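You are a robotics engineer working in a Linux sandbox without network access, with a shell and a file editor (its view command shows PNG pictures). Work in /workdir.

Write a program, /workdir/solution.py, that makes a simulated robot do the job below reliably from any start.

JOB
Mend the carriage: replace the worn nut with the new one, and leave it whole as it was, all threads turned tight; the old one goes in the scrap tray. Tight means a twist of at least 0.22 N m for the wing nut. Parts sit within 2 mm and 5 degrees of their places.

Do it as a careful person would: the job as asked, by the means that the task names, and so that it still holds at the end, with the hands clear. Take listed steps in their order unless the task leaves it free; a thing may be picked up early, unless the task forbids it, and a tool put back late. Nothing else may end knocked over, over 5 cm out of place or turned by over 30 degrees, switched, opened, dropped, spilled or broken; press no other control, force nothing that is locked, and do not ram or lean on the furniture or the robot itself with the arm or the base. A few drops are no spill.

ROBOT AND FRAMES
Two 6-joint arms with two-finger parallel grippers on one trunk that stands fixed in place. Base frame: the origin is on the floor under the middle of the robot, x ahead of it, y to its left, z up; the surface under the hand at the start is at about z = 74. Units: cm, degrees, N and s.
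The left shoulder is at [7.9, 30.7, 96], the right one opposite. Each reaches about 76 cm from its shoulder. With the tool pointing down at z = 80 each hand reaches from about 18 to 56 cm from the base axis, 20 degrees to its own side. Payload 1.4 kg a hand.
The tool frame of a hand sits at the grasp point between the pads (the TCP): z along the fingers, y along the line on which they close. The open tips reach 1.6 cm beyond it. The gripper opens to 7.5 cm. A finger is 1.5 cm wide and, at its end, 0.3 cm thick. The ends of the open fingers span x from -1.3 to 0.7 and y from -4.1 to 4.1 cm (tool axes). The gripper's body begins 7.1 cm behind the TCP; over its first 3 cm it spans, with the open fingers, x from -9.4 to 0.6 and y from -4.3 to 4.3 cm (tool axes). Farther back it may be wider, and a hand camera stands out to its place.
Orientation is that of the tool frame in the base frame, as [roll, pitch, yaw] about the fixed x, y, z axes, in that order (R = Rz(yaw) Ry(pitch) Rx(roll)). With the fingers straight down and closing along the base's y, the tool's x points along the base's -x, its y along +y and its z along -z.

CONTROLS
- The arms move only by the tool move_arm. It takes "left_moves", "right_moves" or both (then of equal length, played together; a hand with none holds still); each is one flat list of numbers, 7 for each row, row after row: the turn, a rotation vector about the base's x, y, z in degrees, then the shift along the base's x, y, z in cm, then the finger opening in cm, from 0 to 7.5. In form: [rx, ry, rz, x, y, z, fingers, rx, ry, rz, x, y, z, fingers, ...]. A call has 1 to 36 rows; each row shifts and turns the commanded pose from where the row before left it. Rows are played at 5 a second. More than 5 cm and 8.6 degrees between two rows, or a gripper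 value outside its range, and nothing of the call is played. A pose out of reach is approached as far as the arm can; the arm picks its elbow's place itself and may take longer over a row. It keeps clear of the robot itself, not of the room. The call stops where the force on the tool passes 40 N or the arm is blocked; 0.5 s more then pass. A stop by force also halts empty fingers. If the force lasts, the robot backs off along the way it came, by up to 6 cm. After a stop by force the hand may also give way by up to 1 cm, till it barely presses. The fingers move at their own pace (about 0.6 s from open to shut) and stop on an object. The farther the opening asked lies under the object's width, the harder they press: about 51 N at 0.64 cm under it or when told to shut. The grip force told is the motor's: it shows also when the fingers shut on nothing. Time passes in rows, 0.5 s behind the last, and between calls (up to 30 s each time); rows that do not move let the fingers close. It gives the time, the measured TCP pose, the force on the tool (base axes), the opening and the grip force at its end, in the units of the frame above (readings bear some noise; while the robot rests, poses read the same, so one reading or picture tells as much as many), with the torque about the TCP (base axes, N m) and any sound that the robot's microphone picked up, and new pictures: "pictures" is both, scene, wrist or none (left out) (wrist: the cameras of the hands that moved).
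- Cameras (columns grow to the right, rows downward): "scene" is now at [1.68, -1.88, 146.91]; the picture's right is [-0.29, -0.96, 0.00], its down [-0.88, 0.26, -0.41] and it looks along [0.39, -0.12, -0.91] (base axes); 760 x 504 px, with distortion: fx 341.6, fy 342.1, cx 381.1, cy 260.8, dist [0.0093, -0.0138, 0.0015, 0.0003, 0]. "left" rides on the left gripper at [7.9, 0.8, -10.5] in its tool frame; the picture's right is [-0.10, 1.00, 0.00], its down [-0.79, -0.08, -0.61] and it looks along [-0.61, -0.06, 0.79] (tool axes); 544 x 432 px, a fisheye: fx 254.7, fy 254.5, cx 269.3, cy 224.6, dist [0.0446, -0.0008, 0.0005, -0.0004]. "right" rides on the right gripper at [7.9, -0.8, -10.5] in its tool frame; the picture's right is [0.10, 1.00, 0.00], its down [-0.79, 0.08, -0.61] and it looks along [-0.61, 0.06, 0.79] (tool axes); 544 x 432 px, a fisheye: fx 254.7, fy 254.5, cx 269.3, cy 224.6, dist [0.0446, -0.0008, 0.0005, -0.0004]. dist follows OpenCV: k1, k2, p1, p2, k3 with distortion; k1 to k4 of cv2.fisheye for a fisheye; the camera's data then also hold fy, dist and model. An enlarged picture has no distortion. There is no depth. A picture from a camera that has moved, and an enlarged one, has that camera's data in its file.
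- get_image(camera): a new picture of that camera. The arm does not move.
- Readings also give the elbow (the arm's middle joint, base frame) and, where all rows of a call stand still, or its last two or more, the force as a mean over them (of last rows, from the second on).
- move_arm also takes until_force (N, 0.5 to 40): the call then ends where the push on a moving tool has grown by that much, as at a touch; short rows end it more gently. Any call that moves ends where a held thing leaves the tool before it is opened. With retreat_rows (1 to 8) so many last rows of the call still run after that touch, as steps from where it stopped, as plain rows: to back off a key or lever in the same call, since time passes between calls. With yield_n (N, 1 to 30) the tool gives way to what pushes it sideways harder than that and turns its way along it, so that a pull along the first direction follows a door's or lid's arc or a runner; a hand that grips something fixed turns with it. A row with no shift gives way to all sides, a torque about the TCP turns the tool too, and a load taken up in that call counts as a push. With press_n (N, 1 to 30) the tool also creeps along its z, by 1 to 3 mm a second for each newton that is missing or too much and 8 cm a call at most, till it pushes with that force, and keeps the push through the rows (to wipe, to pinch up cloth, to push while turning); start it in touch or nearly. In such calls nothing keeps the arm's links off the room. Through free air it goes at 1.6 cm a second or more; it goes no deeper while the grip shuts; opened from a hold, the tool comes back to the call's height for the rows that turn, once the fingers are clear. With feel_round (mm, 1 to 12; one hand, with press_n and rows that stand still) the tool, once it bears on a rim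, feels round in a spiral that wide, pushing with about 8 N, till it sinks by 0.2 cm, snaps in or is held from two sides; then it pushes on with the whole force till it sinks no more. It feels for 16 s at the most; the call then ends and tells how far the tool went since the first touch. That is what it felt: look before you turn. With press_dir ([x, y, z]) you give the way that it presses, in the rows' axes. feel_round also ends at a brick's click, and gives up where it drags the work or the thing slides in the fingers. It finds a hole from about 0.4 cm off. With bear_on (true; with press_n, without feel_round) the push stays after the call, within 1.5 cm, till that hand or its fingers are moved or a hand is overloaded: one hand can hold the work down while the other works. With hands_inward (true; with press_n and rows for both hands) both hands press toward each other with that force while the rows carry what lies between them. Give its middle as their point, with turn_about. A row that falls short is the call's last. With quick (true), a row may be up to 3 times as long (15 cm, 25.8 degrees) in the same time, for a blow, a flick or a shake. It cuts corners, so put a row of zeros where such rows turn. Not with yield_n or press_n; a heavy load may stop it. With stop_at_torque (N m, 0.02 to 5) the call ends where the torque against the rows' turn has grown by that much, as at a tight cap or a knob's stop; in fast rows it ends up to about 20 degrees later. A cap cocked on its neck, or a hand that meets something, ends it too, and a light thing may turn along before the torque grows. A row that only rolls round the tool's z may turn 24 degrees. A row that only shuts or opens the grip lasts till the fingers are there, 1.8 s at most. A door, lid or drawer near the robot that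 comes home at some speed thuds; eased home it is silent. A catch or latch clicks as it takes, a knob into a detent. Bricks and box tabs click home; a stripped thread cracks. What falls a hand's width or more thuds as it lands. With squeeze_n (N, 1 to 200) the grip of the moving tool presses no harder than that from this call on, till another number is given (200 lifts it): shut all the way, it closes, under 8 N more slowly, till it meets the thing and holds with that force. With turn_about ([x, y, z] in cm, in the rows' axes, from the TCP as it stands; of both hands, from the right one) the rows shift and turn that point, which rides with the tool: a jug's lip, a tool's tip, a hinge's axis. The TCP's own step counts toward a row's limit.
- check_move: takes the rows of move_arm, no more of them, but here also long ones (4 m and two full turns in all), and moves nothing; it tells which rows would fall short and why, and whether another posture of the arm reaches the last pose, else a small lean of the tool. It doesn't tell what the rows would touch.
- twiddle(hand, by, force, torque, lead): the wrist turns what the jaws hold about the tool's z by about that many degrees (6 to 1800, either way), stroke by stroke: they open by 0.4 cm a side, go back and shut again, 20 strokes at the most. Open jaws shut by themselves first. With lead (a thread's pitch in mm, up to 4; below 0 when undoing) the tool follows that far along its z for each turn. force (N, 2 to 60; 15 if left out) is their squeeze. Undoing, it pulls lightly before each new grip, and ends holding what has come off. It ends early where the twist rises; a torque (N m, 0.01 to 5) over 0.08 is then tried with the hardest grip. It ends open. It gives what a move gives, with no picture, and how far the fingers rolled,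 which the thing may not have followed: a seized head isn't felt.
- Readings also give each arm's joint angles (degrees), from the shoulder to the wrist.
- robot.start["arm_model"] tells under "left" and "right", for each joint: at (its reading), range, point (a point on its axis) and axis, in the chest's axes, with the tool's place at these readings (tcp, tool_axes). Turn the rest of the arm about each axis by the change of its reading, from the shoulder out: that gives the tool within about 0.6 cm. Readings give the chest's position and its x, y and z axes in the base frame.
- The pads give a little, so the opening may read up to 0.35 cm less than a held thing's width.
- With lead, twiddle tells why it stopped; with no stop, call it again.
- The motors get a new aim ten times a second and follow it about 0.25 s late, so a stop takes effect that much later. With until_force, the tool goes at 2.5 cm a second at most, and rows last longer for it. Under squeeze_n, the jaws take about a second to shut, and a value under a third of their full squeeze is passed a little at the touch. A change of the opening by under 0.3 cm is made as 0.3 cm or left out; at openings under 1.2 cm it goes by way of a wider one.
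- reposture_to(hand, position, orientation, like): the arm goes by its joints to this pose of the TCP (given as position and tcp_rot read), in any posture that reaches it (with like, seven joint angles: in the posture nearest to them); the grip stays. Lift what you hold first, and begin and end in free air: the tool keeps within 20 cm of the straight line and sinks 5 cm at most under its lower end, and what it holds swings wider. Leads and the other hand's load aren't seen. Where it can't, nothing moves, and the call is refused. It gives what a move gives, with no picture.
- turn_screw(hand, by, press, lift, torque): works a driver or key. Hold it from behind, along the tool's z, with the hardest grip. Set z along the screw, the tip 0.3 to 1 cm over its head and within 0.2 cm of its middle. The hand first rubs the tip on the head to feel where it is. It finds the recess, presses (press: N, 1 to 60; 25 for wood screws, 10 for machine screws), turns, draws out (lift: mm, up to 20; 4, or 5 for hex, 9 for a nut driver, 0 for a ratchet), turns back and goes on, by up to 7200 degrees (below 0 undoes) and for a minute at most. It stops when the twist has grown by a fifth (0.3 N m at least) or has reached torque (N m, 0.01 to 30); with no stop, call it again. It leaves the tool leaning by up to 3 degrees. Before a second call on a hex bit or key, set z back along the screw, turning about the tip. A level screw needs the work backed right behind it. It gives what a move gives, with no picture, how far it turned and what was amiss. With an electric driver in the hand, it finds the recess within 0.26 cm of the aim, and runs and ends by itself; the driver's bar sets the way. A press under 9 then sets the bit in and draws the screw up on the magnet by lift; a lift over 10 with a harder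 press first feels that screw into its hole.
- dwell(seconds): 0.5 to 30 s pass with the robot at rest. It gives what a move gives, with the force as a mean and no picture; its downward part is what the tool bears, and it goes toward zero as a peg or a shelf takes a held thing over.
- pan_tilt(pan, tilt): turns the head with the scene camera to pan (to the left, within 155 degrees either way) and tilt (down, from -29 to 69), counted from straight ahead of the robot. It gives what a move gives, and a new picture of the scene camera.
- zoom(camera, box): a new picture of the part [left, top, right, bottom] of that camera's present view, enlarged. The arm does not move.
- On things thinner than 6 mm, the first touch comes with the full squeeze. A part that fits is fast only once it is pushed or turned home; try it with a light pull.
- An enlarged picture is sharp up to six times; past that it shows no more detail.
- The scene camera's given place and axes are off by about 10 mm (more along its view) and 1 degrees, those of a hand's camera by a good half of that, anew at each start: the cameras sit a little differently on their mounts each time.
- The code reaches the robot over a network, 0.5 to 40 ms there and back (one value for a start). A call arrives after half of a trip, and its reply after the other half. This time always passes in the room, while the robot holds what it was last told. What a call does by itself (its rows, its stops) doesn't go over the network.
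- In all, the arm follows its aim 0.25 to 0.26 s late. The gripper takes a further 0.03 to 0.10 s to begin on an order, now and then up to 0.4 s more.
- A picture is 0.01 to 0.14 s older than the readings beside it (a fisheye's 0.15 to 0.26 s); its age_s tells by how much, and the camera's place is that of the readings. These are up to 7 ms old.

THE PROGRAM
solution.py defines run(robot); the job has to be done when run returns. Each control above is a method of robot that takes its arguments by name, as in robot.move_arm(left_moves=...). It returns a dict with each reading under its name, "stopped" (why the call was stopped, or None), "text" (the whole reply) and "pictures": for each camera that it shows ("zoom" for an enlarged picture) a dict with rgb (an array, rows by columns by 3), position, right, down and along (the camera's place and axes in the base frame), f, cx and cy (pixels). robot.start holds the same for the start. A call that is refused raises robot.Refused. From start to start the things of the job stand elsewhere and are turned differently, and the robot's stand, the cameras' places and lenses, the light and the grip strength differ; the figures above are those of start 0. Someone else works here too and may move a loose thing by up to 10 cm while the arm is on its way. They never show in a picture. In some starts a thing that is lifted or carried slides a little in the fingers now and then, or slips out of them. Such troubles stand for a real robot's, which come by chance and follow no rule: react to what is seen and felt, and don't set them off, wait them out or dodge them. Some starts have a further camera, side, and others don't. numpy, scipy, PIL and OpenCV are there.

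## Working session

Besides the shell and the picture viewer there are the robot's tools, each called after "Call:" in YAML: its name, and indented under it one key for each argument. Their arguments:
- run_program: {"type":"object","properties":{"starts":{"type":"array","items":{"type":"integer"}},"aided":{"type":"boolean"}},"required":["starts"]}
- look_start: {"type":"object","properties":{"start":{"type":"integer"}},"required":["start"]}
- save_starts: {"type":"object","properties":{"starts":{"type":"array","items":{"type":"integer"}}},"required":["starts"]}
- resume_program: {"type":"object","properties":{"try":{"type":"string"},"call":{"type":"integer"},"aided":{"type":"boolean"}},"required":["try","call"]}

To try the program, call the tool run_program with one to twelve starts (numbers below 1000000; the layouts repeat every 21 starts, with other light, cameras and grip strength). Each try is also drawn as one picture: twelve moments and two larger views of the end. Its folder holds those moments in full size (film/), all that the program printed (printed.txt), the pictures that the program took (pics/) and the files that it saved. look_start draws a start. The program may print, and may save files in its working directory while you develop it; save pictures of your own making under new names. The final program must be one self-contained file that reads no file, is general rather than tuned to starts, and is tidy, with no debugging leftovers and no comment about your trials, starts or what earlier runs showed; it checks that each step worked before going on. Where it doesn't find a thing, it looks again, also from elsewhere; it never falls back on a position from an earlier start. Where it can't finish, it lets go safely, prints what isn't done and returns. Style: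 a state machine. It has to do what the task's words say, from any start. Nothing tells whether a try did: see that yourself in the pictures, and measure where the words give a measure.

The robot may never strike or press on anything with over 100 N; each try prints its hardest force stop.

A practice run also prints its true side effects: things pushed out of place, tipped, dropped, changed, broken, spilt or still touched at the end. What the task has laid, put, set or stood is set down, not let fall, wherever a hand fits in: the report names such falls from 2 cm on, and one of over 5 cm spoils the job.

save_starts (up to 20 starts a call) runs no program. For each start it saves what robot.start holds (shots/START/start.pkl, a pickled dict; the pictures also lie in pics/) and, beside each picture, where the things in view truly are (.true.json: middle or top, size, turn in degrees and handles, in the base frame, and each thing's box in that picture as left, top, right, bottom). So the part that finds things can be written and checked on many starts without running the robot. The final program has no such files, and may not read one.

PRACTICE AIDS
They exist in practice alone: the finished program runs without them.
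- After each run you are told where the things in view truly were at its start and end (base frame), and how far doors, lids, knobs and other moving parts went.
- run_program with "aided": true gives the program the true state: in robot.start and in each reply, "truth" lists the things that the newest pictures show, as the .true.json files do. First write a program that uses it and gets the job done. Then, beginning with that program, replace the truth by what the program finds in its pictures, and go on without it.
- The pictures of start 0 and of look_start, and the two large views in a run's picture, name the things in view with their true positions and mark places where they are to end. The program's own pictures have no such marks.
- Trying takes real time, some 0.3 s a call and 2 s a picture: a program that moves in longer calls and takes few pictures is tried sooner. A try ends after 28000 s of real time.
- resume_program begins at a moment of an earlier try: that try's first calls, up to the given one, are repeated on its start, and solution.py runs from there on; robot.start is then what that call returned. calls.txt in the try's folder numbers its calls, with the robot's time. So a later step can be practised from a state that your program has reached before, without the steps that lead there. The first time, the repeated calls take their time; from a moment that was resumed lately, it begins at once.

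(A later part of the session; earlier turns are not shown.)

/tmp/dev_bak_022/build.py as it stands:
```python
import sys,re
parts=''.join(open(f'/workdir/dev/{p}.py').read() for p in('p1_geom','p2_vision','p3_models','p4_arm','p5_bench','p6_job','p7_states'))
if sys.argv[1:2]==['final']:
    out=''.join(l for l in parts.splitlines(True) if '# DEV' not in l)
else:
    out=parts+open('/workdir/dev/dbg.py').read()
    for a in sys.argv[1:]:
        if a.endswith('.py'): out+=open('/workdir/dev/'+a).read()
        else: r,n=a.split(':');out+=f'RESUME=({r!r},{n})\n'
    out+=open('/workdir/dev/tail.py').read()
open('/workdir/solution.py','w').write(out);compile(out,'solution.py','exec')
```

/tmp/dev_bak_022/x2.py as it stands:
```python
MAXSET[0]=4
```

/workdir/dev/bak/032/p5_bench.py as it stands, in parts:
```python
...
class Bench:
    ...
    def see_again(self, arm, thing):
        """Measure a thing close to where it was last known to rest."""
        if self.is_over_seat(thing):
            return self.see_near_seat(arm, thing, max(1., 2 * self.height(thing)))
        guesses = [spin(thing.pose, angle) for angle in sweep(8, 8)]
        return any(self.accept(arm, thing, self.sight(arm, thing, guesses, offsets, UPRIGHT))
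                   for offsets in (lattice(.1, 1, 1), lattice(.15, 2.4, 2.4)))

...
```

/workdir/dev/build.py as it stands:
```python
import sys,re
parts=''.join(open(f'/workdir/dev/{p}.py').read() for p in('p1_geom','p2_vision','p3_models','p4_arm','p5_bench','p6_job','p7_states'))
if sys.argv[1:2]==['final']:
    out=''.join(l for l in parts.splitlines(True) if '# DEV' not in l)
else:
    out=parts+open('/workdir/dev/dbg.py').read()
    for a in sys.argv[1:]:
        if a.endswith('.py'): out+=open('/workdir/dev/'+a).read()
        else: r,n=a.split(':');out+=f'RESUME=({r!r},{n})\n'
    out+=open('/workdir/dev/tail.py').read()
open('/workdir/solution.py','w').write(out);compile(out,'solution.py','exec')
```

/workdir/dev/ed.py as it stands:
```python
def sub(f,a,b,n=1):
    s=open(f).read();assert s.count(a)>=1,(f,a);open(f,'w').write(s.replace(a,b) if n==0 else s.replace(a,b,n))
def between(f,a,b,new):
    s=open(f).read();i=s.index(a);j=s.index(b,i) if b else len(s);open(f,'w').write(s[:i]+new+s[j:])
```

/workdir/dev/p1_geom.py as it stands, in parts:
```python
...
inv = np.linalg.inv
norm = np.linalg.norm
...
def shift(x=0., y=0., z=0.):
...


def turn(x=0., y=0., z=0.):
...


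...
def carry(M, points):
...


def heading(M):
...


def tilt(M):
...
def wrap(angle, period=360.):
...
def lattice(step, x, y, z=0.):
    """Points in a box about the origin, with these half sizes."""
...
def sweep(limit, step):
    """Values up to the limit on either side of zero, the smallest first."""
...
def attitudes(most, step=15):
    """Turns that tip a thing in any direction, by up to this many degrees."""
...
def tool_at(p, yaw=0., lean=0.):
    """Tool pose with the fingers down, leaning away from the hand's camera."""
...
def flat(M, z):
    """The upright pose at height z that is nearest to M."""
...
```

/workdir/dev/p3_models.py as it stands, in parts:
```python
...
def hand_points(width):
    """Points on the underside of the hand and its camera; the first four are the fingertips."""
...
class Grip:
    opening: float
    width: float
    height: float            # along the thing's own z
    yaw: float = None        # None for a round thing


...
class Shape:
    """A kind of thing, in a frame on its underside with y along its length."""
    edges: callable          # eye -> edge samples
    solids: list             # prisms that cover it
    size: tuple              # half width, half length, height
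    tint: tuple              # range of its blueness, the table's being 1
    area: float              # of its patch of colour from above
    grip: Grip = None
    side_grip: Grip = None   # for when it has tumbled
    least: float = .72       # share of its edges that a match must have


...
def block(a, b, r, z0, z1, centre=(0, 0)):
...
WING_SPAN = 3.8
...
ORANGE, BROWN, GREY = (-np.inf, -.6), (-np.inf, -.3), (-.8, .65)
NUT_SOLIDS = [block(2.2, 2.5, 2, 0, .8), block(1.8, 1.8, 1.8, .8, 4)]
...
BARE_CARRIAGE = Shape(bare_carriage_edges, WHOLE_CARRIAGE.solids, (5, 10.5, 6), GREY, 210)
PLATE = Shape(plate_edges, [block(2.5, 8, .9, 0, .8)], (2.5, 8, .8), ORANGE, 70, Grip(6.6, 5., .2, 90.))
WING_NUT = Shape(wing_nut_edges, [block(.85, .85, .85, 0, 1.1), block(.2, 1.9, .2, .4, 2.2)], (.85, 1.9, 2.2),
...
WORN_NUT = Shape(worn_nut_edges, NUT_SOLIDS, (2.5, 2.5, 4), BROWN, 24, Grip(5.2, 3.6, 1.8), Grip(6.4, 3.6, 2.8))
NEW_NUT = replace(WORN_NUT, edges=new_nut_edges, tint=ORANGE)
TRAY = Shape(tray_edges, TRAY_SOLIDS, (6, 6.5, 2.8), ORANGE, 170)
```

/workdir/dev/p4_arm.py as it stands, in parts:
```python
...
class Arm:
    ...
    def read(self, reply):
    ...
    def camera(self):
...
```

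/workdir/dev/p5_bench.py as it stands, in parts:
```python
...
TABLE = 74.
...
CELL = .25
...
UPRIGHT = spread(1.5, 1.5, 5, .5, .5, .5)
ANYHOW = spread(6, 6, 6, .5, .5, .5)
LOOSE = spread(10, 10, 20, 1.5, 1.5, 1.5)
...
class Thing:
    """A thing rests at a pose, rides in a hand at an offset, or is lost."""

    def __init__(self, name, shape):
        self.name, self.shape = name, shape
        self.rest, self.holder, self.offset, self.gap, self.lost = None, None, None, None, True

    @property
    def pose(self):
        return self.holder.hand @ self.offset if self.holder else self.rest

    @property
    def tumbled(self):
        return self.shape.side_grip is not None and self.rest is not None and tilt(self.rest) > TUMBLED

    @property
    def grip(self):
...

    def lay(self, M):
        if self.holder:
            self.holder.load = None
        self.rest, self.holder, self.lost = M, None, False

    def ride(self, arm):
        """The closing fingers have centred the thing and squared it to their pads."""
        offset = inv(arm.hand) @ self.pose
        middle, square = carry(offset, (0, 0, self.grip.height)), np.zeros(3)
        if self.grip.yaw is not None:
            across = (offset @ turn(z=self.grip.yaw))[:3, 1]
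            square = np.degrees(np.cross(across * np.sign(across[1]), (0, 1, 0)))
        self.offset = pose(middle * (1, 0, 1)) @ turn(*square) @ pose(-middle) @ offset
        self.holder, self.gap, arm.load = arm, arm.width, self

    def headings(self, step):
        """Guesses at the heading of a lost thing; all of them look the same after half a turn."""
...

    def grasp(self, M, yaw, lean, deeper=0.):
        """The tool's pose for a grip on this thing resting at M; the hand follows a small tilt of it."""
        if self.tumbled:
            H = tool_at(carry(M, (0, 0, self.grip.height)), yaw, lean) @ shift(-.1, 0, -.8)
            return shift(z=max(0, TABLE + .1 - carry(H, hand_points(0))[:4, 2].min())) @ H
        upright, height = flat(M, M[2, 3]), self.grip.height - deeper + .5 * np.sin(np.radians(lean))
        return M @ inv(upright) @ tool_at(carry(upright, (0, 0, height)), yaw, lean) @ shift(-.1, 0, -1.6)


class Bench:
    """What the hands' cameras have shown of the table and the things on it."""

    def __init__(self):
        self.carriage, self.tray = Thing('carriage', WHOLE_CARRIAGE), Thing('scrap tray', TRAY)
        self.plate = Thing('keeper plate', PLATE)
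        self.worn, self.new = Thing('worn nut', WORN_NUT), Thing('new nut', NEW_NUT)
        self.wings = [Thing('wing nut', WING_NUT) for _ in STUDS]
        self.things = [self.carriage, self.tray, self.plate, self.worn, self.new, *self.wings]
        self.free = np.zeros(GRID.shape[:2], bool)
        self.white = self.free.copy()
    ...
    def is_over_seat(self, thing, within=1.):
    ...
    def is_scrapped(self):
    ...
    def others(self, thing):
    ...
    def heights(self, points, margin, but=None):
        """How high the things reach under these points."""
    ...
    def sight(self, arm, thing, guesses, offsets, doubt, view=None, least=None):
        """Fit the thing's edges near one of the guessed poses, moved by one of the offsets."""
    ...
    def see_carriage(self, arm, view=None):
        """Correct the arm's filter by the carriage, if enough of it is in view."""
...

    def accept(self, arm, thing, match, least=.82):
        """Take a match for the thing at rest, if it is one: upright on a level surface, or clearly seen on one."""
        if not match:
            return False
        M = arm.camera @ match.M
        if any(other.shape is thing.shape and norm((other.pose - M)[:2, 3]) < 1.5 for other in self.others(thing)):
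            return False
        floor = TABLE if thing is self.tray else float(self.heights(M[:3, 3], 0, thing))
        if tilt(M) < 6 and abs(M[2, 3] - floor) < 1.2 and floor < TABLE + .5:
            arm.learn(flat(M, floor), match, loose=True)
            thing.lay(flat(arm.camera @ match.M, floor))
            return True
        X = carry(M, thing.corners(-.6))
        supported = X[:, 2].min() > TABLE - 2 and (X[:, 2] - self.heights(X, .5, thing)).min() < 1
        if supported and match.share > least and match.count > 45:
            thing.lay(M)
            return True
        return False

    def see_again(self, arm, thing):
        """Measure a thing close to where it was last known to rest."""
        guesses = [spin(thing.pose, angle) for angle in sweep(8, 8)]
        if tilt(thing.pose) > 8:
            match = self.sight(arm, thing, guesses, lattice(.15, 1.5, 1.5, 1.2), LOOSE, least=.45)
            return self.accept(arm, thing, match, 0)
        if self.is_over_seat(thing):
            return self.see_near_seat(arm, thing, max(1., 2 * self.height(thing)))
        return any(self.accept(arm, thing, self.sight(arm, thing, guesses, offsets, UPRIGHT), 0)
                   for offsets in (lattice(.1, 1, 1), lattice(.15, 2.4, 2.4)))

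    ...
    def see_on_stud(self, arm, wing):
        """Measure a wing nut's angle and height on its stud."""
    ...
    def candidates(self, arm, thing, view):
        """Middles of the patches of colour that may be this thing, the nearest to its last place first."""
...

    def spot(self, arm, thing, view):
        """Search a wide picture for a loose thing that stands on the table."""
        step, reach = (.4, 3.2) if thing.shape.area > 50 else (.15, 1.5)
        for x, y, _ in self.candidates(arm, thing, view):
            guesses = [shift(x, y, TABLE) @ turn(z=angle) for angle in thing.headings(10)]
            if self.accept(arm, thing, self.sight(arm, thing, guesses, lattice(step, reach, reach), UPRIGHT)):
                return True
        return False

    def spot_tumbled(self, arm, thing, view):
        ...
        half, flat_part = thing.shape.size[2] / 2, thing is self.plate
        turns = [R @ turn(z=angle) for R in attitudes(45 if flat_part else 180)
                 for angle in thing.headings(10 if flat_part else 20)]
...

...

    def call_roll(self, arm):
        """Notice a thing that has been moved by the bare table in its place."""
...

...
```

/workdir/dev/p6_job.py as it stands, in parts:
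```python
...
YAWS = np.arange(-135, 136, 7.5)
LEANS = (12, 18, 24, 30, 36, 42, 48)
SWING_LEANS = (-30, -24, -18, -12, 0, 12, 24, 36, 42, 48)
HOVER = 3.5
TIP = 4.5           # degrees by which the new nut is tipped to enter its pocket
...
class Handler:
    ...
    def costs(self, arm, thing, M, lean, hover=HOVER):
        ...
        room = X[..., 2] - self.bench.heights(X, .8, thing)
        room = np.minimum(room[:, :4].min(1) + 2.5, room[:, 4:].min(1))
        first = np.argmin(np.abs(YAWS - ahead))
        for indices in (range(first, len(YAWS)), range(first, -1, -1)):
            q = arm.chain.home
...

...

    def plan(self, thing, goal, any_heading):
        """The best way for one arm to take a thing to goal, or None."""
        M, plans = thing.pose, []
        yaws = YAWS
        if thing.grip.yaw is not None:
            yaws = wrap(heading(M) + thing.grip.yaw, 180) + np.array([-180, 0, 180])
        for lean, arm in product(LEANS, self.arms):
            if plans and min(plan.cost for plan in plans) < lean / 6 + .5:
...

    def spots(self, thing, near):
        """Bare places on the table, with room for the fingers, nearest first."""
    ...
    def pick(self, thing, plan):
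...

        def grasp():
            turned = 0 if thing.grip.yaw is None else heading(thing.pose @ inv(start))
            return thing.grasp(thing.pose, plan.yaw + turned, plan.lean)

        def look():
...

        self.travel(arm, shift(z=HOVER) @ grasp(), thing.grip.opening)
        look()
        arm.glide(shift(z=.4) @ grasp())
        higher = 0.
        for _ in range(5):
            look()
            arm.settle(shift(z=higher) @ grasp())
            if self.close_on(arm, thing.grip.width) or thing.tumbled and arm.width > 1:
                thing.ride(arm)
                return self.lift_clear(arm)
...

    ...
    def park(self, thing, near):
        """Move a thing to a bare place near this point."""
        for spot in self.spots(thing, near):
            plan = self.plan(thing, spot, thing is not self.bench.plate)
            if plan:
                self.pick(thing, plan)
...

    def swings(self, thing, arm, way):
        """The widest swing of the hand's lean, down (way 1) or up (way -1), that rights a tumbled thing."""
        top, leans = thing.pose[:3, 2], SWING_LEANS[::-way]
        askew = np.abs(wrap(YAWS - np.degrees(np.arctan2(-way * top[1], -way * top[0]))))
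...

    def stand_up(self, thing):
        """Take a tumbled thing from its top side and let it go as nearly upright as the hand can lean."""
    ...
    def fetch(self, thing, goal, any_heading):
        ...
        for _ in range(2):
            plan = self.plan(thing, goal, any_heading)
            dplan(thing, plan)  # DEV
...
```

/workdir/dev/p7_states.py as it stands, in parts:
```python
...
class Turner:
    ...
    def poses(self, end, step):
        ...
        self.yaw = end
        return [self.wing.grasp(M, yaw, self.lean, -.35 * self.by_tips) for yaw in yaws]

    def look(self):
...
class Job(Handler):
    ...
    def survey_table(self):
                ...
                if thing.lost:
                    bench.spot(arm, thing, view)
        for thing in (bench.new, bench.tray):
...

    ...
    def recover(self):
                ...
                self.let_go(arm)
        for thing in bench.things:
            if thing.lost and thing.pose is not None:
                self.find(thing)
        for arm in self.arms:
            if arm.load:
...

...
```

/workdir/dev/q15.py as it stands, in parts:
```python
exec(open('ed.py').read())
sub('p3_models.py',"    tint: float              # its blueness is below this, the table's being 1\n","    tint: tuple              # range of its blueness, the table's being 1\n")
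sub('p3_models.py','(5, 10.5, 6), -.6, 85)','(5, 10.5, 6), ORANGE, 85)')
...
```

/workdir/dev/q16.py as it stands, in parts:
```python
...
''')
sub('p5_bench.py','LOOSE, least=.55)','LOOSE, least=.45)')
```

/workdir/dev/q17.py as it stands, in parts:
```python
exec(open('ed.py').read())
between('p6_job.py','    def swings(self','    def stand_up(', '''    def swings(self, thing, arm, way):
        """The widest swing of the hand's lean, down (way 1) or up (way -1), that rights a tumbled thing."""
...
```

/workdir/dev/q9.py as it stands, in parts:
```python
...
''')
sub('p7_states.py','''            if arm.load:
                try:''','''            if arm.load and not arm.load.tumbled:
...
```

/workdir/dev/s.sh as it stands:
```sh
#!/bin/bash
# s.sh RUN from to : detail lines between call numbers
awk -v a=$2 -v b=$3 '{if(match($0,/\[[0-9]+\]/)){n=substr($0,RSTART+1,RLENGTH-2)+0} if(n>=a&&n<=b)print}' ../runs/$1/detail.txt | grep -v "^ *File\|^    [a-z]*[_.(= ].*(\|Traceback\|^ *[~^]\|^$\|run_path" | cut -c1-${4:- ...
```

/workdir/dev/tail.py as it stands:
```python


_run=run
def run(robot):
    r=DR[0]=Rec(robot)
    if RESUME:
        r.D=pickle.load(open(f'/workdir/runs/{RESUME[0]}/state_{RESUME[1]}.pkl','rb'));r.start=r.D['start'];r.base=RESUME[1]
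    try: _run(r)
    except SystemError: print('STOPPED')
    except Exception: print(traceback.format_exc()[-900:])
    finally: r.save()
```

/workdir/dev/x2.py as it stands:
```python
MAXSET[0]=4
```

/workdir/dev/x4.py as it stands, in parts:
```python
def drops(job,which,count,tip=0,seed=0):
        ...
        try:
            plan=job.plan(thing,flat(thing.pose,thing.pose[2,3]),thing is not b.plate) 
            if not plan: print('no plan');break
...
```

View /workdir/pics/m.png

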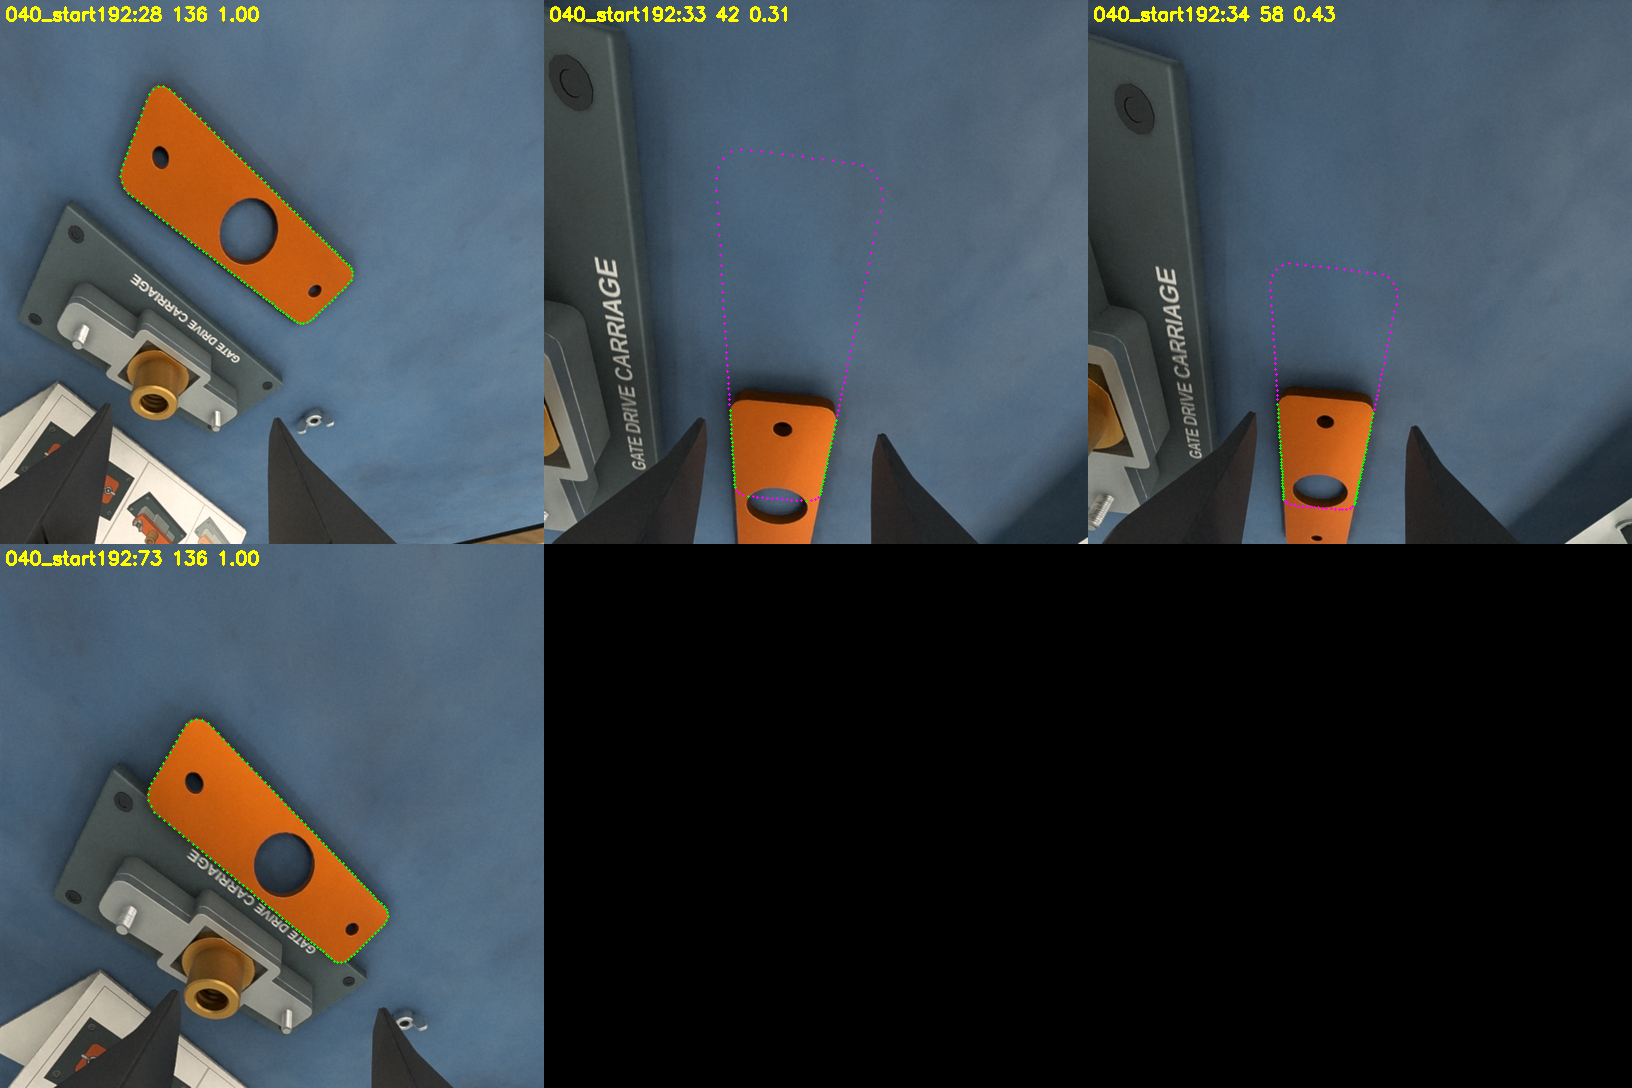

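```bash
cd /workdir/dev && mkdir -p bak/040 && cp p?_*.py bak/040/ && cat > q18.py <<'EOF'
exec(open('ed.py').read())
sub('p3_models.py','''    height: float            # along the thing's own z
''','''    middle: tuple            # of the fingertips, in the thing's frame
''')
sub('p3_models.py','''    grip: Grip = None
''','''    grips: tuple = (None,)   # the usual one, then spares for a cramped place
''')
between('p3_models.py','PLATE = Shape(','NEW_NUT = ','''PLATE_GRIPS = [Grip(6.6, 5., (0, 0, .2), 90.)] + [Grip(7.5, 6.3, (0, y, .2), 0.) for y in (-4.85, 4.85)]
PLATE = Shape(plate_edges, [block(2.5, 8, .9, 0, .8)], (2.5, 8, .8), ORANGE, 70, PLATE_GRIPS)
WING_NUT = Shape(wing_nut_edges, [block(.85, .85, .85, 0, 1.1), block(.2, 1.9, .2, .4, 2.2)], (.85, 1.9, 2.2),
                 GREY, 4, [Grip(5.4, 1.7, (0, 0, .3), 90.)], Grip(5.4, WING_SPAN, (0, 0, 1.6), 0.), .6)
WORN_NUT = Shape(worn_nut_edges, NUT_SOLIDS, (2.5, 2.5, 4), BROWN, 24,
                 [Grip(5.2, 3.6, (0, 0, 1.8))], Grip(6.4, 3.6, (0, 0, 2.8)))
''')
sub('p5_bench.py','''        self.name, self.shape = name, shape
''','''        self.name, self.shape, self.grip = name, shape, shape.grips[0]
''')
between('p5_bench.py','''    @property
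    def grip(self):''','    def lay(self','')
sub('p5_bench.py','carry(offset, (0, 0, self.grip.height))','carry(offset, self.grip.middle)')
between('p5_bench.py','    def grasp(self','\n\nclass Bench','''    def grasp(self, M, yaw, lean, over=0.):
        """The tool's pose for a grip on this thing resting at M, or this far over it; the hand follows its tilt."""
        if self.tumbled:
            H = tool_at(carry(M, self.grip.middle), yaw, lean) @ shift(-.1, 0, -.8)
            return shift(z=over + max(0, TABLE + .1 - carry(H, hand_points(0))[:4, 2].min())) @ H
        upright = flat(M, M[2, 3])
        tips = carry(upright, self.grip.middle) + (0, 0, over + .5 * np.sin(np.radians(abs(lean))))
        return M @ inv(upright) @ tool_at(tips, yaw, lean) @ shift(-.1, 0, -1.6)
''')
sub('p5_bench.py','attitudes(45 if flat_part else 180)','attitudes(75 if flat_part else 180)')
sub('p6_job.py','''LEANS = (12, 18, 24, 30, 36, 42, 48)
SWING_LEANS = (-30, -24, -18, -12, 0, 12, 24, 36, 42, 48)
''','''LEANS = (12, 18, 24, 30, 36, 42, 48, 0, -12, -18, -24, -30)
''')
sub('p6_job.py','SWING_LEANS[::-way]','sorted(LEANS)[::-way]')
sub('p6_job.py','''        room = np.minimum(room[:, :4].min(1) + 2.5, room[:, 4:].min(1))
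''','''        room = np.minimum(room[:, :4].min(1) + 2.5, room[:, 4:].min(1))
        room[(X[:, :4, 2] < self.bench.heights(X[:, :4], .2, thing) - .4).any(1)] = 0
''')
sub('p6_job.py','''    def plan(self, thing, goal, any_heading):
        """The best way for one arm to take a thing to goal, or None."""
        M, plans = thing.pose, []
        yaws = YAWS
        if thing.grip.yaw is not None:
            yaws = wrap(heading(M) + thing.grip.yaw, 180) + np.array([-180, 0, 180])
''','''    def plan(self, thing, grip, goal, any_heading):
        """The best way for one arm to take a thing to goal with this grip, or None."""
        thing.grip, M, plans = grip, thing.pose, []
        yaws = YAWS if grip.yaw is None else wrap(heading(M) + grip.yaw, 180) + np.array([-180, 0, 180])
''')
sub('p6_job.py','''        def grasp():
            turned = 0 if thing.grip.yaw is None else heading(thing.pose @ inv(start))
            return thing.grasp(thing.pose, plan.yaw + turned, plan.lean)
''','''        def grasp(over):
            turned = 0 if thing.grip.yaw is None else heading(thing.pose @ inv(start))
            return thing.grasp(thing.pose, plan.yaw + turned, plan.lean, over)
''')
sub('p6_job.py','shift(z=HOVER) @ grasp()','grasp(HOVER)')
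sub('p6_job.py','shift(z=.4) @ grasp()','grasp(.4)')
sub('p6_job.py','shift(z=higher) @ grasp()','grasp(higher)')
sub('p6_job.py','''        for spot in self.spots(thing, near):
            plan = self.plan(thing, spot, thing is not self.bench.plate)
''','''        for grip, spot in product(thing.shape.grips, self.spots(thing, near)):
            plan = self.plan(thing, grip, spot, thing is not self.bench.plate)
''')
sub('p6_job.py','''        for _ in range(5):
            if not thing.tumbled:
                return
''','''        for _ in range(5):
            if not thing.tumbled:
                return
            thing.grip = thing.shape.side_grip
''')
sub('p6_job.py','plan = self.plan(thing, goal, any_heading)','plan = self.plan(thing, thing.shape.grips[0], goal, any_heading)')
sub('p7_states.py','-.35 * self.by_tips','.35 * self.by_tips')
sub('p7_states.py','''        for thing in bench.things:
            if not (thing is bench.worn and bench.is_scrapped()):
                self.stand_up(thing)
''','''        for part in (*bench.wings, bench.new, bench.worn, bench.plate):
            if not (part.lost or part is bench.worn and bench.is_scrapped()):
                self.stand_up(part)
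                if part.pose[2, 3] > TABLE + .1 and not bench.is_over_seat(part):
                    self.park(part, part.pose[:3, 3])
''')
EOF
python3 q18.py && grep -n "grip\.height\|shape\.grip\b\|SWING_LEANS" p?_*.py; sed -i 's/plan=job.plan(thing,flat/plan=job.plan(thing,thing.shape.grips[0],flat/' x4.py; python3 build.py x6.py 032_start192:453
```

```text
(no output)
```

Call:
resume_program:
  try: "032_start192"
  call: 453
  aided: true

```text
start 192: the program ran to its end; ended at 1097 s after 317 calls; force stops 0; side effects: none; picture: runs/041_start192/film.png
truly, at the start (base frame, cm): new nut middle [52.7, 20.8, 76.0], turned -151.0 degrees; keeper plate middle [48.5, -3.0, 78.4], turned -90.0 degrees; wing nut middle [48.5, 3.4, 79.9], turned -90.0 degrees; wing nut middle [48.5, -9.4, 79.9], turned -90.0 degrees; worn nut middle [48.5, -3.0, 79.2], turned -90.0 degrees; scrap tray top [51.0, -39.0, 74.4], turned -93.0 degrees; scrap tray middle [51.0, -39.0, 75.4], turned -93.0 degrees
truly, at the end (base frame, cm): new nut middle [48.5, -3.0, 79.2], turned -90.0 degrees; keeper plate middle [40.5, -1.7, 74.4], turned -89.0 degrees; wing nut middle [44.6, 14.1, 75.1], turned -22.0 degrees; wing nut middle [49.3, -20.2, 75.1], turned -168.0 degrees; worn nut middle [51.5, -39.1, 76.4], turned -122.0 degrees; scrap tray top [51.0, -39.0, 74.4], turned -93.0 degrees; leaflet middle [73.8, 8.9, 87.3], turned -107.0 degrees; scrap tray middle [51.0, -39.0, 75.4], turned -93.0 degrees
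DROP 0 keeper plate at call 19 from [-4.27  1.51  9.12] h4.8 t0.4
  recovered at 28 [-12.94   2.55   0.  ] h-18.4 t0.0 [([35.6, -0.4, 74.4], -108.0, 180)]
  setback the keeper plate is not where it was 33
DROP 2 keeper plate at call 59 from [-2.81  1.71  9.98] h1.1 t1.2
  recovered at 67 [-6.63  1.22  0.  ] h-0.3 t0.0 [([41.9, -1.8, 75.1], -90.0, 17)]
DROP 3 keeper plate at call 126 from [-4.86 -0.73  9.94] h0.7 t0.6
  recovered at 135 [-10.26  -2.11   0.  ] h14.2 t0.0 [([38.2, -5.1, 74.4], -76.0, 180)]
DROP 4 keeper plate at call 155 from [-1.95  0.45  9.82] h3.2 t0.6
  setback in recover the keeper plate is not where it was 169
  recovered at 177 [-6.71  0.59  0.  ] h-0.6 t0.0 [([41.8, -2.4, 75.1], -91.0, 164)]
  setback the left arm was stopped: stopped in row 5 (left hand): the held thing left the tool; the commanded pose is now the measured one 197
recover: the keeper plate slipped out of the fingers
DROP 6 keeper plate at call 231 from [-2.78  1.84  9.49] h-5.2 t0.9
  setback in recover the keeper plate is not where it was 245
  recovered at 253 [-6.84  1.93  0.  ] h-0.3 t0.0 [([41.7, -1.1, 75.1], -90.0, 16)]
DROP 7 keeper plate at call 308 from [-3.49 -0.18  9.62] h-1.2 t0.7
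  recovered at 317 [-8.04  1.33  0.  ] h0.5 t0.0 [([40.5, -1.7, 74.4], -89.0, 180)]
STOPPED
```

```bash
cd /workdir/dev && ./s.sh 041_start192 59 310 170 | grep -v carriage | head -120
```

```text
  [66] r keeper plate 60 0.50 [0.06 0.08 3.52] h1.0 t3.1  [([41.9, -1.8, 75.1], -90.0, 17)]
  [67] r keeper plate 70 0.89 [-6.64  1.22  0.16] h-0.3 t0.3  [([41.9, -1.8, 75.1], -90.0, 17)]
  recovered at 67 [-6.63  1.22  0.  ] h-0.3 t0.0 [([41.9, -1.8, 75.1], -90.0, 17)]
PLAN keeper plate None
  [71] r keeper plate 68 0.85 [-6.77  1.17  0.16] h-1.3 t0.8  [([41.9, -1.8, 75.1], -90.0, 17)]
  [74] r keeper plate 63 0.78 [-6.88  1.18  0.11] h-1.6 t0.8  [([41.9, -1.8, 75.1], -90.0, 17)]
  [83] r keeper plate 113 1.00 [-7.39  0.95  1.23] h2.1 t15.6 held, slid [  0.18 -16.46   3.35  -0.06  -0.01   0.71] [([41.0, -2.1, 75.6], -88.0, 15)]
  [89] r keeper plate 112 1.00 [-11.49   3.71   1.41] h0.0 t0.2 held, slid [-0.11 -0.05 -0.13 -0.02 -0.    0.01] [([37.1, 0.6, 75.8], -90.0, 0)]
  [89] INSERT keeper plate [-0.   -0.17  0.03  0.06  0.14  1.41] lag [-0.22 -0.3   0.01] F [-0.1, -0.2, -0.5] [([37.1, 0.6, 75.8], -90.0, 0)]
  [92] r keeper plate 112 1.00 [-11.49   3.68   0.48] h0.0 t0.2 held, slid [ 0.02  0.06  0.02 -0.   -0.   -0.  ] [([37.1, 0.6, 74.8], -90.0, 0)]
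  [92] INSERT keeper plate [ 0.02 -0.2   0.05  0.05  0.11  0.48] lag [-0.18 -0.2   0.2 ] F [-0.3, -0.1, 0.8] [([37.1, 0.6, 74.8], -90.0, 0)]
  [97] r keeper plate 112 1.00 [-11.49   3.67   0.42] h0.1 t0.3 held, slid [-0.02 -0.   -0.02 -0.    0.   -0.  ] [([37.1, 0.6, 74.8], -89.0, 0)]
  [104] r keeper plate 129 1.00 [-11.49   3.71   0.02] h0.2 t0.1  [([37.1, 0.6, 74.4], -90.0, 0)]
PLAN keeper plate (3.69, 'right', 12, 90, '[48.03 -3.62 78.  ] h-0.2 t0.0')
  [109] r keeper plate 136 1.00 [-11.38   3.63  -0.04] h0.2 t0.2  [([37.1, 0.6, 74.4], -90.0, 0)]
  [113] r keeper plate 120 0.99 [-11.41   3.6   -0.01] h0.3 t0.1  [([37.1, 0.6, 74.4], -90.0, 0)]
  [124] r keeper plate 85 0.98 [-11.61   3.41   0.81] h0.3 t0.8 held, slid [-0.23 -0.02 -0.07  0.01 -0.06  0.02] [([36.9, 0.4, 75.2], -90.0, 1)]
DROP 3 keeper plate at call 126 from [-4.86 -0.73  9.94] h0.7 t0.6
  [134] r keeper plate 57 0.49 [-1.08 -0.79  4.5 ] h-0.2 t1.2  [([38.2, -5.1, 74.4], -76.0, 180)]
  [135] r keeper plate 136 1.00 [-10.26  -2.11   0.01] h14.2 t0.1  [([38.2, -5.1, 74.4], -76.0, 180)]
  recovered at 135 [-10.26  -2.11   0.  ] h14.2 t0.0 [([38.2, -5.1, 74.4], -76.0, 180)]
PLAN keeper plate (4.18, 'right', 12, 104, '[48.03 -3.62 78.  ] h-0.2 t0.0')
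  [140] r keeper plate 135 0.99 [-10.29  -2.1   -0.02] h14.2 t0.3  [([38.2, -5.1, 74.4], -76.0, 180)]
  [144] r keeper plate 117 0.98 [-10.29  -2.1   -0.03] h14.2 t0.1  [([38.2, -5.1, 74.4], -76.0, 180)]
  [153] r keeper plate 85 0.98 [-10.43  -2.24   0.93] h14.2 t0.2 held, slid [-0.11  0.2  -0.06 -0.   -0.03 -0.02] [([38.0, -5.2, 75.3], -76.0, 180)]
DROP 4 keeper plate at call 155 from [-1.95  0.45  9.82] h3.2 t0.6
  [163] r keeper plate 55 0.47 [0.13 0.05 3.45] h0.2 t2.1  [([41.8, -2.4, 75.1], -91.0, 164)]
  [164] r keeper plate 121 0.89 [-6.84  0.58  1.22] h-0.8 t1.5  [([41.8, -2.4, 75.1], -91.0, 164)]
  [168] r keeper plate 109 0.80 [-7.98  0.92  2.29] h-1.3 t4.5  [([41.8, -2.4, 75.1], -91.0, 164)]
  [169] r keeper plate 109 0.80 [-7.99  0.92  2.3 ] h-1.4 t4.5  [([41.8, -2.4, 75.1], -91.0, 164)]
  setback in recover the keeper plate is not where it was 169
  [176] r keeper plate 59 0.49 [-0.61  0.04  3.76] h-1.1 t2.0  [([41.8, -2.4, 75.1], -91.0, 164)]
  [177] r keeper plate 71 0.89 [-6.71  0.59  0.13] h-0.6 t0.4  [([41.8, -2.4, 75.1], -91.0, 164)]
  recovered at 177 [-6.71  0.59  0.  ] h-0.6 t0.0 [([41.8, -2.4, 75.1], -91.0, 164)]
PLAN keeper plate None
  [181] l keeper plate 61 0.77 [-6.61  0.14 -0.07] h-1.5 t0.6  [([41.8, -2.4, 75.1], -91.0, 164)]
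  [184] l keeper plate 59 0.73 [-6.99  0.2   0.3 ] h-0.3 t0.2  [([41.8, -2.4, 75.1], -91.0, 164)]
  [193] l keeper plate 116 1.00 [-7.47  0.4   1.52] h2.0 t15.4 held, slid [  0.1  -15.91   2.62  -0.27  -0.01   0.7 ] [([41.1, -2.6, 75.8], -88.0, 165)]
   # 197 stopped in row 5 (left hand): the held thing left the tool; the commanded pose is now the measured one
  setback the left arm was stopped: stopped in row 5 (left hand): the held thing left the tool; the commanded pose is now the measured one 197
recover: the keeper plate slipped out of the fingers
  [210] r keeper plate 55 0.52 [-0.89  0.08  3.75] h1.3 t2.6  [([37.3, 0.3, 74.4], -90.0, 180)]
  [211] r keeper plate 136 1.00 [-11.24   3.27   0.03] h0.0 t0.4  [([37.3, 0.3, 74.4], -90.0, 180)]
PLAN keeper plate (3.69, 'right', 12, 90, '[48.03 -3.62 78.  ] h-0.2 t0.0')
  [216] r keeper plate 136 1.00 [-11.23   3.32  -0.05] h-0.0 t0.2  [([37.3, 0.3, 74.4], -90.0, 180)]
  [220] r keeper plate 116 0.99 [-11.23   3.31  -0.04] h0.0 t0.0  [([37.3, 0.3, 74.4], -90.0, 180)]
  [229] r keeper plate 85 0.99 [-11.37   3.19   0.88] h-0.1 t0.5 held, slid [-0.03  0.05  0.12  0.   -0.   -0.  ] [([37.1, 0.2, 75.3], -90.0, 179)]
DROP 6 keeper plate at call 231 from [-2.78  1.84  9.49] h-5.2 t0.9
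  [239] r keeper plate 61 0.50 [0.04 0.07 3.52] h0.9 t3.1  [([41.7, -1.1, 75.1], -90.0, 16)]
  [240] r keeper plate 119 0.88 [-7.01  1.89  1.28] h-0.5 t1.6  [([41.7, -1.1, 75.1], -90.0, 16)]
  [244] r keeper plate 107 0.79 [-8.12  2.23  2.26] h-0.9 t4.3  [([41.7, -1.1, 75.1], -90.0, 16)]
  [245] r keeper plate 107 0.79 [-8.18  2.24  2.3 ] h-1.1 t4.3  [([41.7, -1.1, 75.1], -90.0, 16)]
  setback in recover the keeper plate is not where it was 245
  [252] r keeper plate 62 0.51 [-0.7   0.07  3.84] h-0.9 t1.3  [([41.7, -1.1, 75.1], -90.0, 16)]
  [253] r keeper plate 71 0.88 [-6.84  1.93  0.07] h-0.3 t0.6  [([41.7, -1.1, 75.1], -90.0, 16)]
  recovered at 253 [-6.84  1.93  0.  ] h-0.3 t0.0 [([41.7, -1.1, 75.1], -90.0, 16)]
PLAN keeper plate None
  [256] r keeper plate 69 0.84 [-7.04  1.88  0.13] h-1.4 t0.8  [([41.7, -1.1, 75.1], -90.0, 16)]
  [259] r keeper plate 66 0.79 [-7.19  1.85  0.07] h-2.3 t1.1  [([41.7, -1.1, 75.1], -90.0, 16)]
  [269] r keeper plate 114 1.00 [-7.61  1.67  1.3 ] h2.7 t14.1 held, slid [  0.63 -14.94   4.74  -0.06   0.02   0.65] [([40.8, -1.3, 75.6], -87.0, 14)]
  [274] r keeper plate 113 1.00 [-11.28   3.57   2.23] h-0.7 t1.3 held, slid [-0.15 -0.16 -0.18 -0.01  0.01  0.01] [([37.4, 0.5, 76.6], -90.0, 1)]
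  [274] INSERT keeper plate [ 0.16 -1.3  -0.71  0.27 -0.01  2.23] lag [-0.4  -0.64 -0.13] F [-0.3, -1.5, -1.4] [([37.4, 0.5, 76.6], -90.0, 1)]
  [277] r keeper plate 113 1.00 [-11.4    3.78   0.54] h0.1 t0.5 held, slid [ 0.06  0.15  0.04 -0.   -0.   -0.01] [([37.2, 0.8, 74.9], -89.0, 1)]
  [277] INSERT keeper plate [0.47 0.18 0.13 0.14 0.2  0.54] lag [-0.25 -0.45  0.1 ] F [-1.5, -0.3, -0.6] [([37.2, 0.8, 74.9], -89.0, 1)]
  [282] r keeper plate 113 1.00 [-11.44   3.84   0.4 ] h0.3 t0.7 held, slid [-0.    0.01 -0.01  0.    0.   -0.  ] [([37.2, 0.8, 74.8], -89.0, 1)]
  [289] r keeper plate 130 1.00 [-11.44   3.86  -0.01] h0.4 t0.1  [([37.2, 0.8, 74.4], -89.0, 0)]
PLAN keeper plate (3.7, 'right', 12, 90, '[48.03 -3.62 78.  ] h-0.2 t0.0')
  [294] r keeper plate 136 1.00 [-11.32   3.82  -0.05] h0.5 t0.2  [([37.2, 0.8, 74.4], -89.0, 0)]
  [298] r keeper plate 135 0.99 [-11.34   3.8   -0.02] h0.5 t0.2  [([37.2, 0.8, 74.4], -89.0, 0)]
  [306] r keeper plate 86 0.98 [-11.64   3.6    0.86] h0.7 t0.8 held, slid [-0.11  0.14 -0.21  0.   -0.04 -0.03] [([36.9, 0.6, 75.2], -89.0, 1)]
DROP 7 keeper plate at call 308 from [-3.49 -0.18  9.62] h-1.2 t0.7
```

```bash
cd /workdir/dev && cat > q19.py <<'EOF'
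exec(open('ed.py').read())
between('p5_bench.py','    def spot(self, arm, thing, view):','    def call_roll(','''    def hunches_standing(self, thing, middles):
        """Guesses, offsets and doubt for a thing that stands on the table at one of these middles."""
        step, reach = (.4, 3.2) if thing.shape.area > 50 else (.15, 1.5)
        for x, y, _ in middles:
            guesses = [shift(x, y, TABLE) @ turn(z=angle) for angle in thing.headings(10)]
            yield guesses, lattice(step, reach, reach), UPRIGHT

    def hunches_on_top(self, thing):
        """The same for the level tops of the other things round its last place."""
        places = lattice(CELL, 11, 11) + flat(thing.pose, 0)[:3, 3]
        floors = self.heights(places, 0, thing)
        for floor, count in zip(*np.unique(floors, return_counts=True)):
            if TABLE < floor < TABLE + 5 and count * CELL ** 2 > 15:
                level = places[floors == floor]
                middle = level[np.argmin(norm(level - level.mean(0), axis=1))]
                guesses = [pose(middle) @ shift(z=floor) @ turn(z=angle) for angle in thing.headings(12)]
                yield guesses, level - middle, ANYHOW

    def hunches_tumbled(self, thing, middles, eye):
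        """The same for a part that leans on something or lies on its side."""
        half, flat_part = thing.shape.size[2] / 2, thing is self.plate
        turns = [R @ turn(z=angle) for R in attitudes(75 if flat_part else 180)
                 for angle in thing.headings(10 if flat_part else 20)]
        offsets = lattice(.4, 2, 2) if flat_part else lattice(.15, .9, .9)
        for middle in middles:
            ray = middle + np.linspace(.4, 0, 30)[:, None] * (eye - middle)
            middle = ray[ray[:, 2] < self.heights(ray, 0, thing) + half + .7][0]
            yield [pose(middle) @ R @ shift(z=-half) for R in turns], offsets, LOOSE

    def spot(self, arm, thing, hunches):
        """Follow the hunches and take the best match; one that stands upright on something has to be clear."""
        matches = []
        for match in filter(None, (self.sight(arm, thing, *hunch) for hunch in hunches)):
            matches.append(match)
            if match.share > .95 and match.count > 70:
                break
        return any(self.accept(arm, thing, match, .82 * (tilt(arm.camera @ match.M) < 8))
                   for match in sorted(matches, key=lambda match: -match.count * match.share))

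    def spot_on_seat(self, arm, thing):
        """See if a lost part has dropped back to where it belongs."""
        seat = self.seat(thing)
        if thing is self.tray or norm((thing.pose - seat)[:2, 3]) > 12:
            return False
        if thing in self.wings:
            return self.see_on_stud(arm, thing)
        guesses = [seat @ shift(z=1) @ turn(z=angle) for angle in sweep(10, 5)]
        match = self.sight(arm, thing, guesses, lattice(.2, 1.2, 1.2, 1.2), ANYHOW, least=.85)
        if match:
            thing.lay(arm.camera @ match.M)
        return bool(match)

    def search(self, arm, thing, close):
        """Try every way of spotting a lost thing; close to its last place, also on top of the others."""
        self.see_carriage(arm)
        middles = self.candidates(arm, thing, arm.look())
        hunches = list(self.hunches_standing(thing, middles))
        if thing is not self.tray:
            hunches += self.hunches_tumbled(thing, middles[:2], arm.camera[:3, 3])
            hunches += self.hunches_on_top(thing) if close else []
        return close and self.spot_on_seat(arm, thing) or self.spot(arm, thing, hunches)

''')
sub('p5_bench.py','def accept(self, arm, thing, match, least=.82):','def accept(self, arm, thing, match, least=0.):')
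sub('p5_bench.py','return self.accept(arm, thing, match, 0)','return self.accept(arm, thing, match)')
sub('p5_bench.py','offsets, UPRIGHT), 0)','offsets, UPRIGHT))')
sub('p7_states.py','bench.spot(arm, thing, view)','bench.spot(arm, thing, bench.hunches_standing(thing, bench.candidates(arm, thing, view)))')
EOF
python3 q19.py && python3 build.py x6.py 032_start192:453
```

```text
(no output)
```

Call:
resume_program:
  try: "032_start192"
  call: 453
  aided: true

```text
start 192: the program ran to its end; ended at 1043 s after 316 calls; force stops 0; side effects: none; picture: runs/042_start192/film.png
truly, at the start (base frame, cm): new nut middle [52.7, 20.8, 76.0], turned -151.0 degrees; keeper plate middle [48.5, -3.0, 78.4], turned -90.0 degrees; wing nut middle [48.5, 3.4, 79.9], turned -90.0 degrees; wing nut middle [48.5, -9.4, 79.9], turned -90.0 degrees; worn nut middle [48.5, -3.0, 79.2], turned -90.0 degrees; scrap tray top [51.0, -39.0, 74.4], turned -93.0 degrees; scrap tray middle [51.0, -39.0, 75.4], turned -93.0 degrees
truly, at the end (base frame, cm): new nut middle [48.5, -3.0, 79.2], turned -90.0 degrees; keeper plate middle [40.6, -2.1, 74.4], turned -87.0 degrees; wing nut middle [44.6, 14.1, 75.1], turned -22.0 degrees; wing nut middle [49.3, -20.2, 75.1], turned -168.0 degrees; worn nut middle [51.5, -39.1, 76.4], turned -122.0 degrees; scrap tray top [51.0, -39.0, 74.4], turned -93.0 degrees; leaflet middle [73.8, 8.9, 87.3], turned -107.0 degrees; scrap tray middle [51.0, -39.0, 75.4], turned -93.0 degrees
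DROP 0 keeper plate at call 19 from [-1.32 -1.2   9.84] h-3.8 t0.8
  recovered at 28 [-10.05  -1.77   0.  ] h8.0 t0.0 [([38.4, -4.8, 74.4], -82.0, 180)]
DROP 1 keeper plate at call 47 from [-3.25 -0.02  9.09] h2.3 t0.7
  recovered at 56 [-8.61 -1.75  0.  ] h-1.4 t0.0 [([39.9, -4.7, 74.4], -91.0, 0)]
  setback the right arm was stopped: stopped in row 5 (right hand): the held thing left the tool; the commanded pose is now the measured one 76
recover: the keeper plate slipped out of the fingers
DROP 3 keeper plate at call 104 from [-6.13 -0.34  9.18] h-4.3 t0.3
  recovered at 154 [-11.57   0.78   0.  ] h0.1 t0.0 [([36.9, -2.2, 74.4], -90.0, 0)]
DROP 4 keeper plate at call 175 from [-4.26  0.42 10.18] h-0.5 t0.4
  recovered at 183 [-14.43   0.06   0.  ] h7.4 t0.0 [([34.1, -2.9, 74.4], -83.0, 180)]
DROP 5 keeper plate at call 203 from [-7.11  0.22  5.99] h3.2 t0.3
  recovered at 257 [-11.36   0.71   0.  ] h0.2 t0.0 [([37.1, -2.3, 74.4], -90.0, 180)]
DROP 6 keeper plate at call 278 from [-4.95 -0.1   9.77] h0.1 t0.1
  recovered at 287 [-11.27  -0.26   0.  ] h8.8 t0.0 [([37.2, -3.3, 74.4], -81.0, 0)]
DROP 7 keeper plate at call 306 from [-7.65  0.77  4.8 ] h1.4 t1.0
  recovered at 316 [-7.87  0.9   0.  ] h2.7 t0.0 [([40.6, -2.1, 74.4], -87.0, 0)]
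STOPPED
```

```bash
cd /workdir/dev && mkdir -p bak/043 && cp p?_*.py bak/043/ && python3 build.py x2.py
```

```text
(no output)
```

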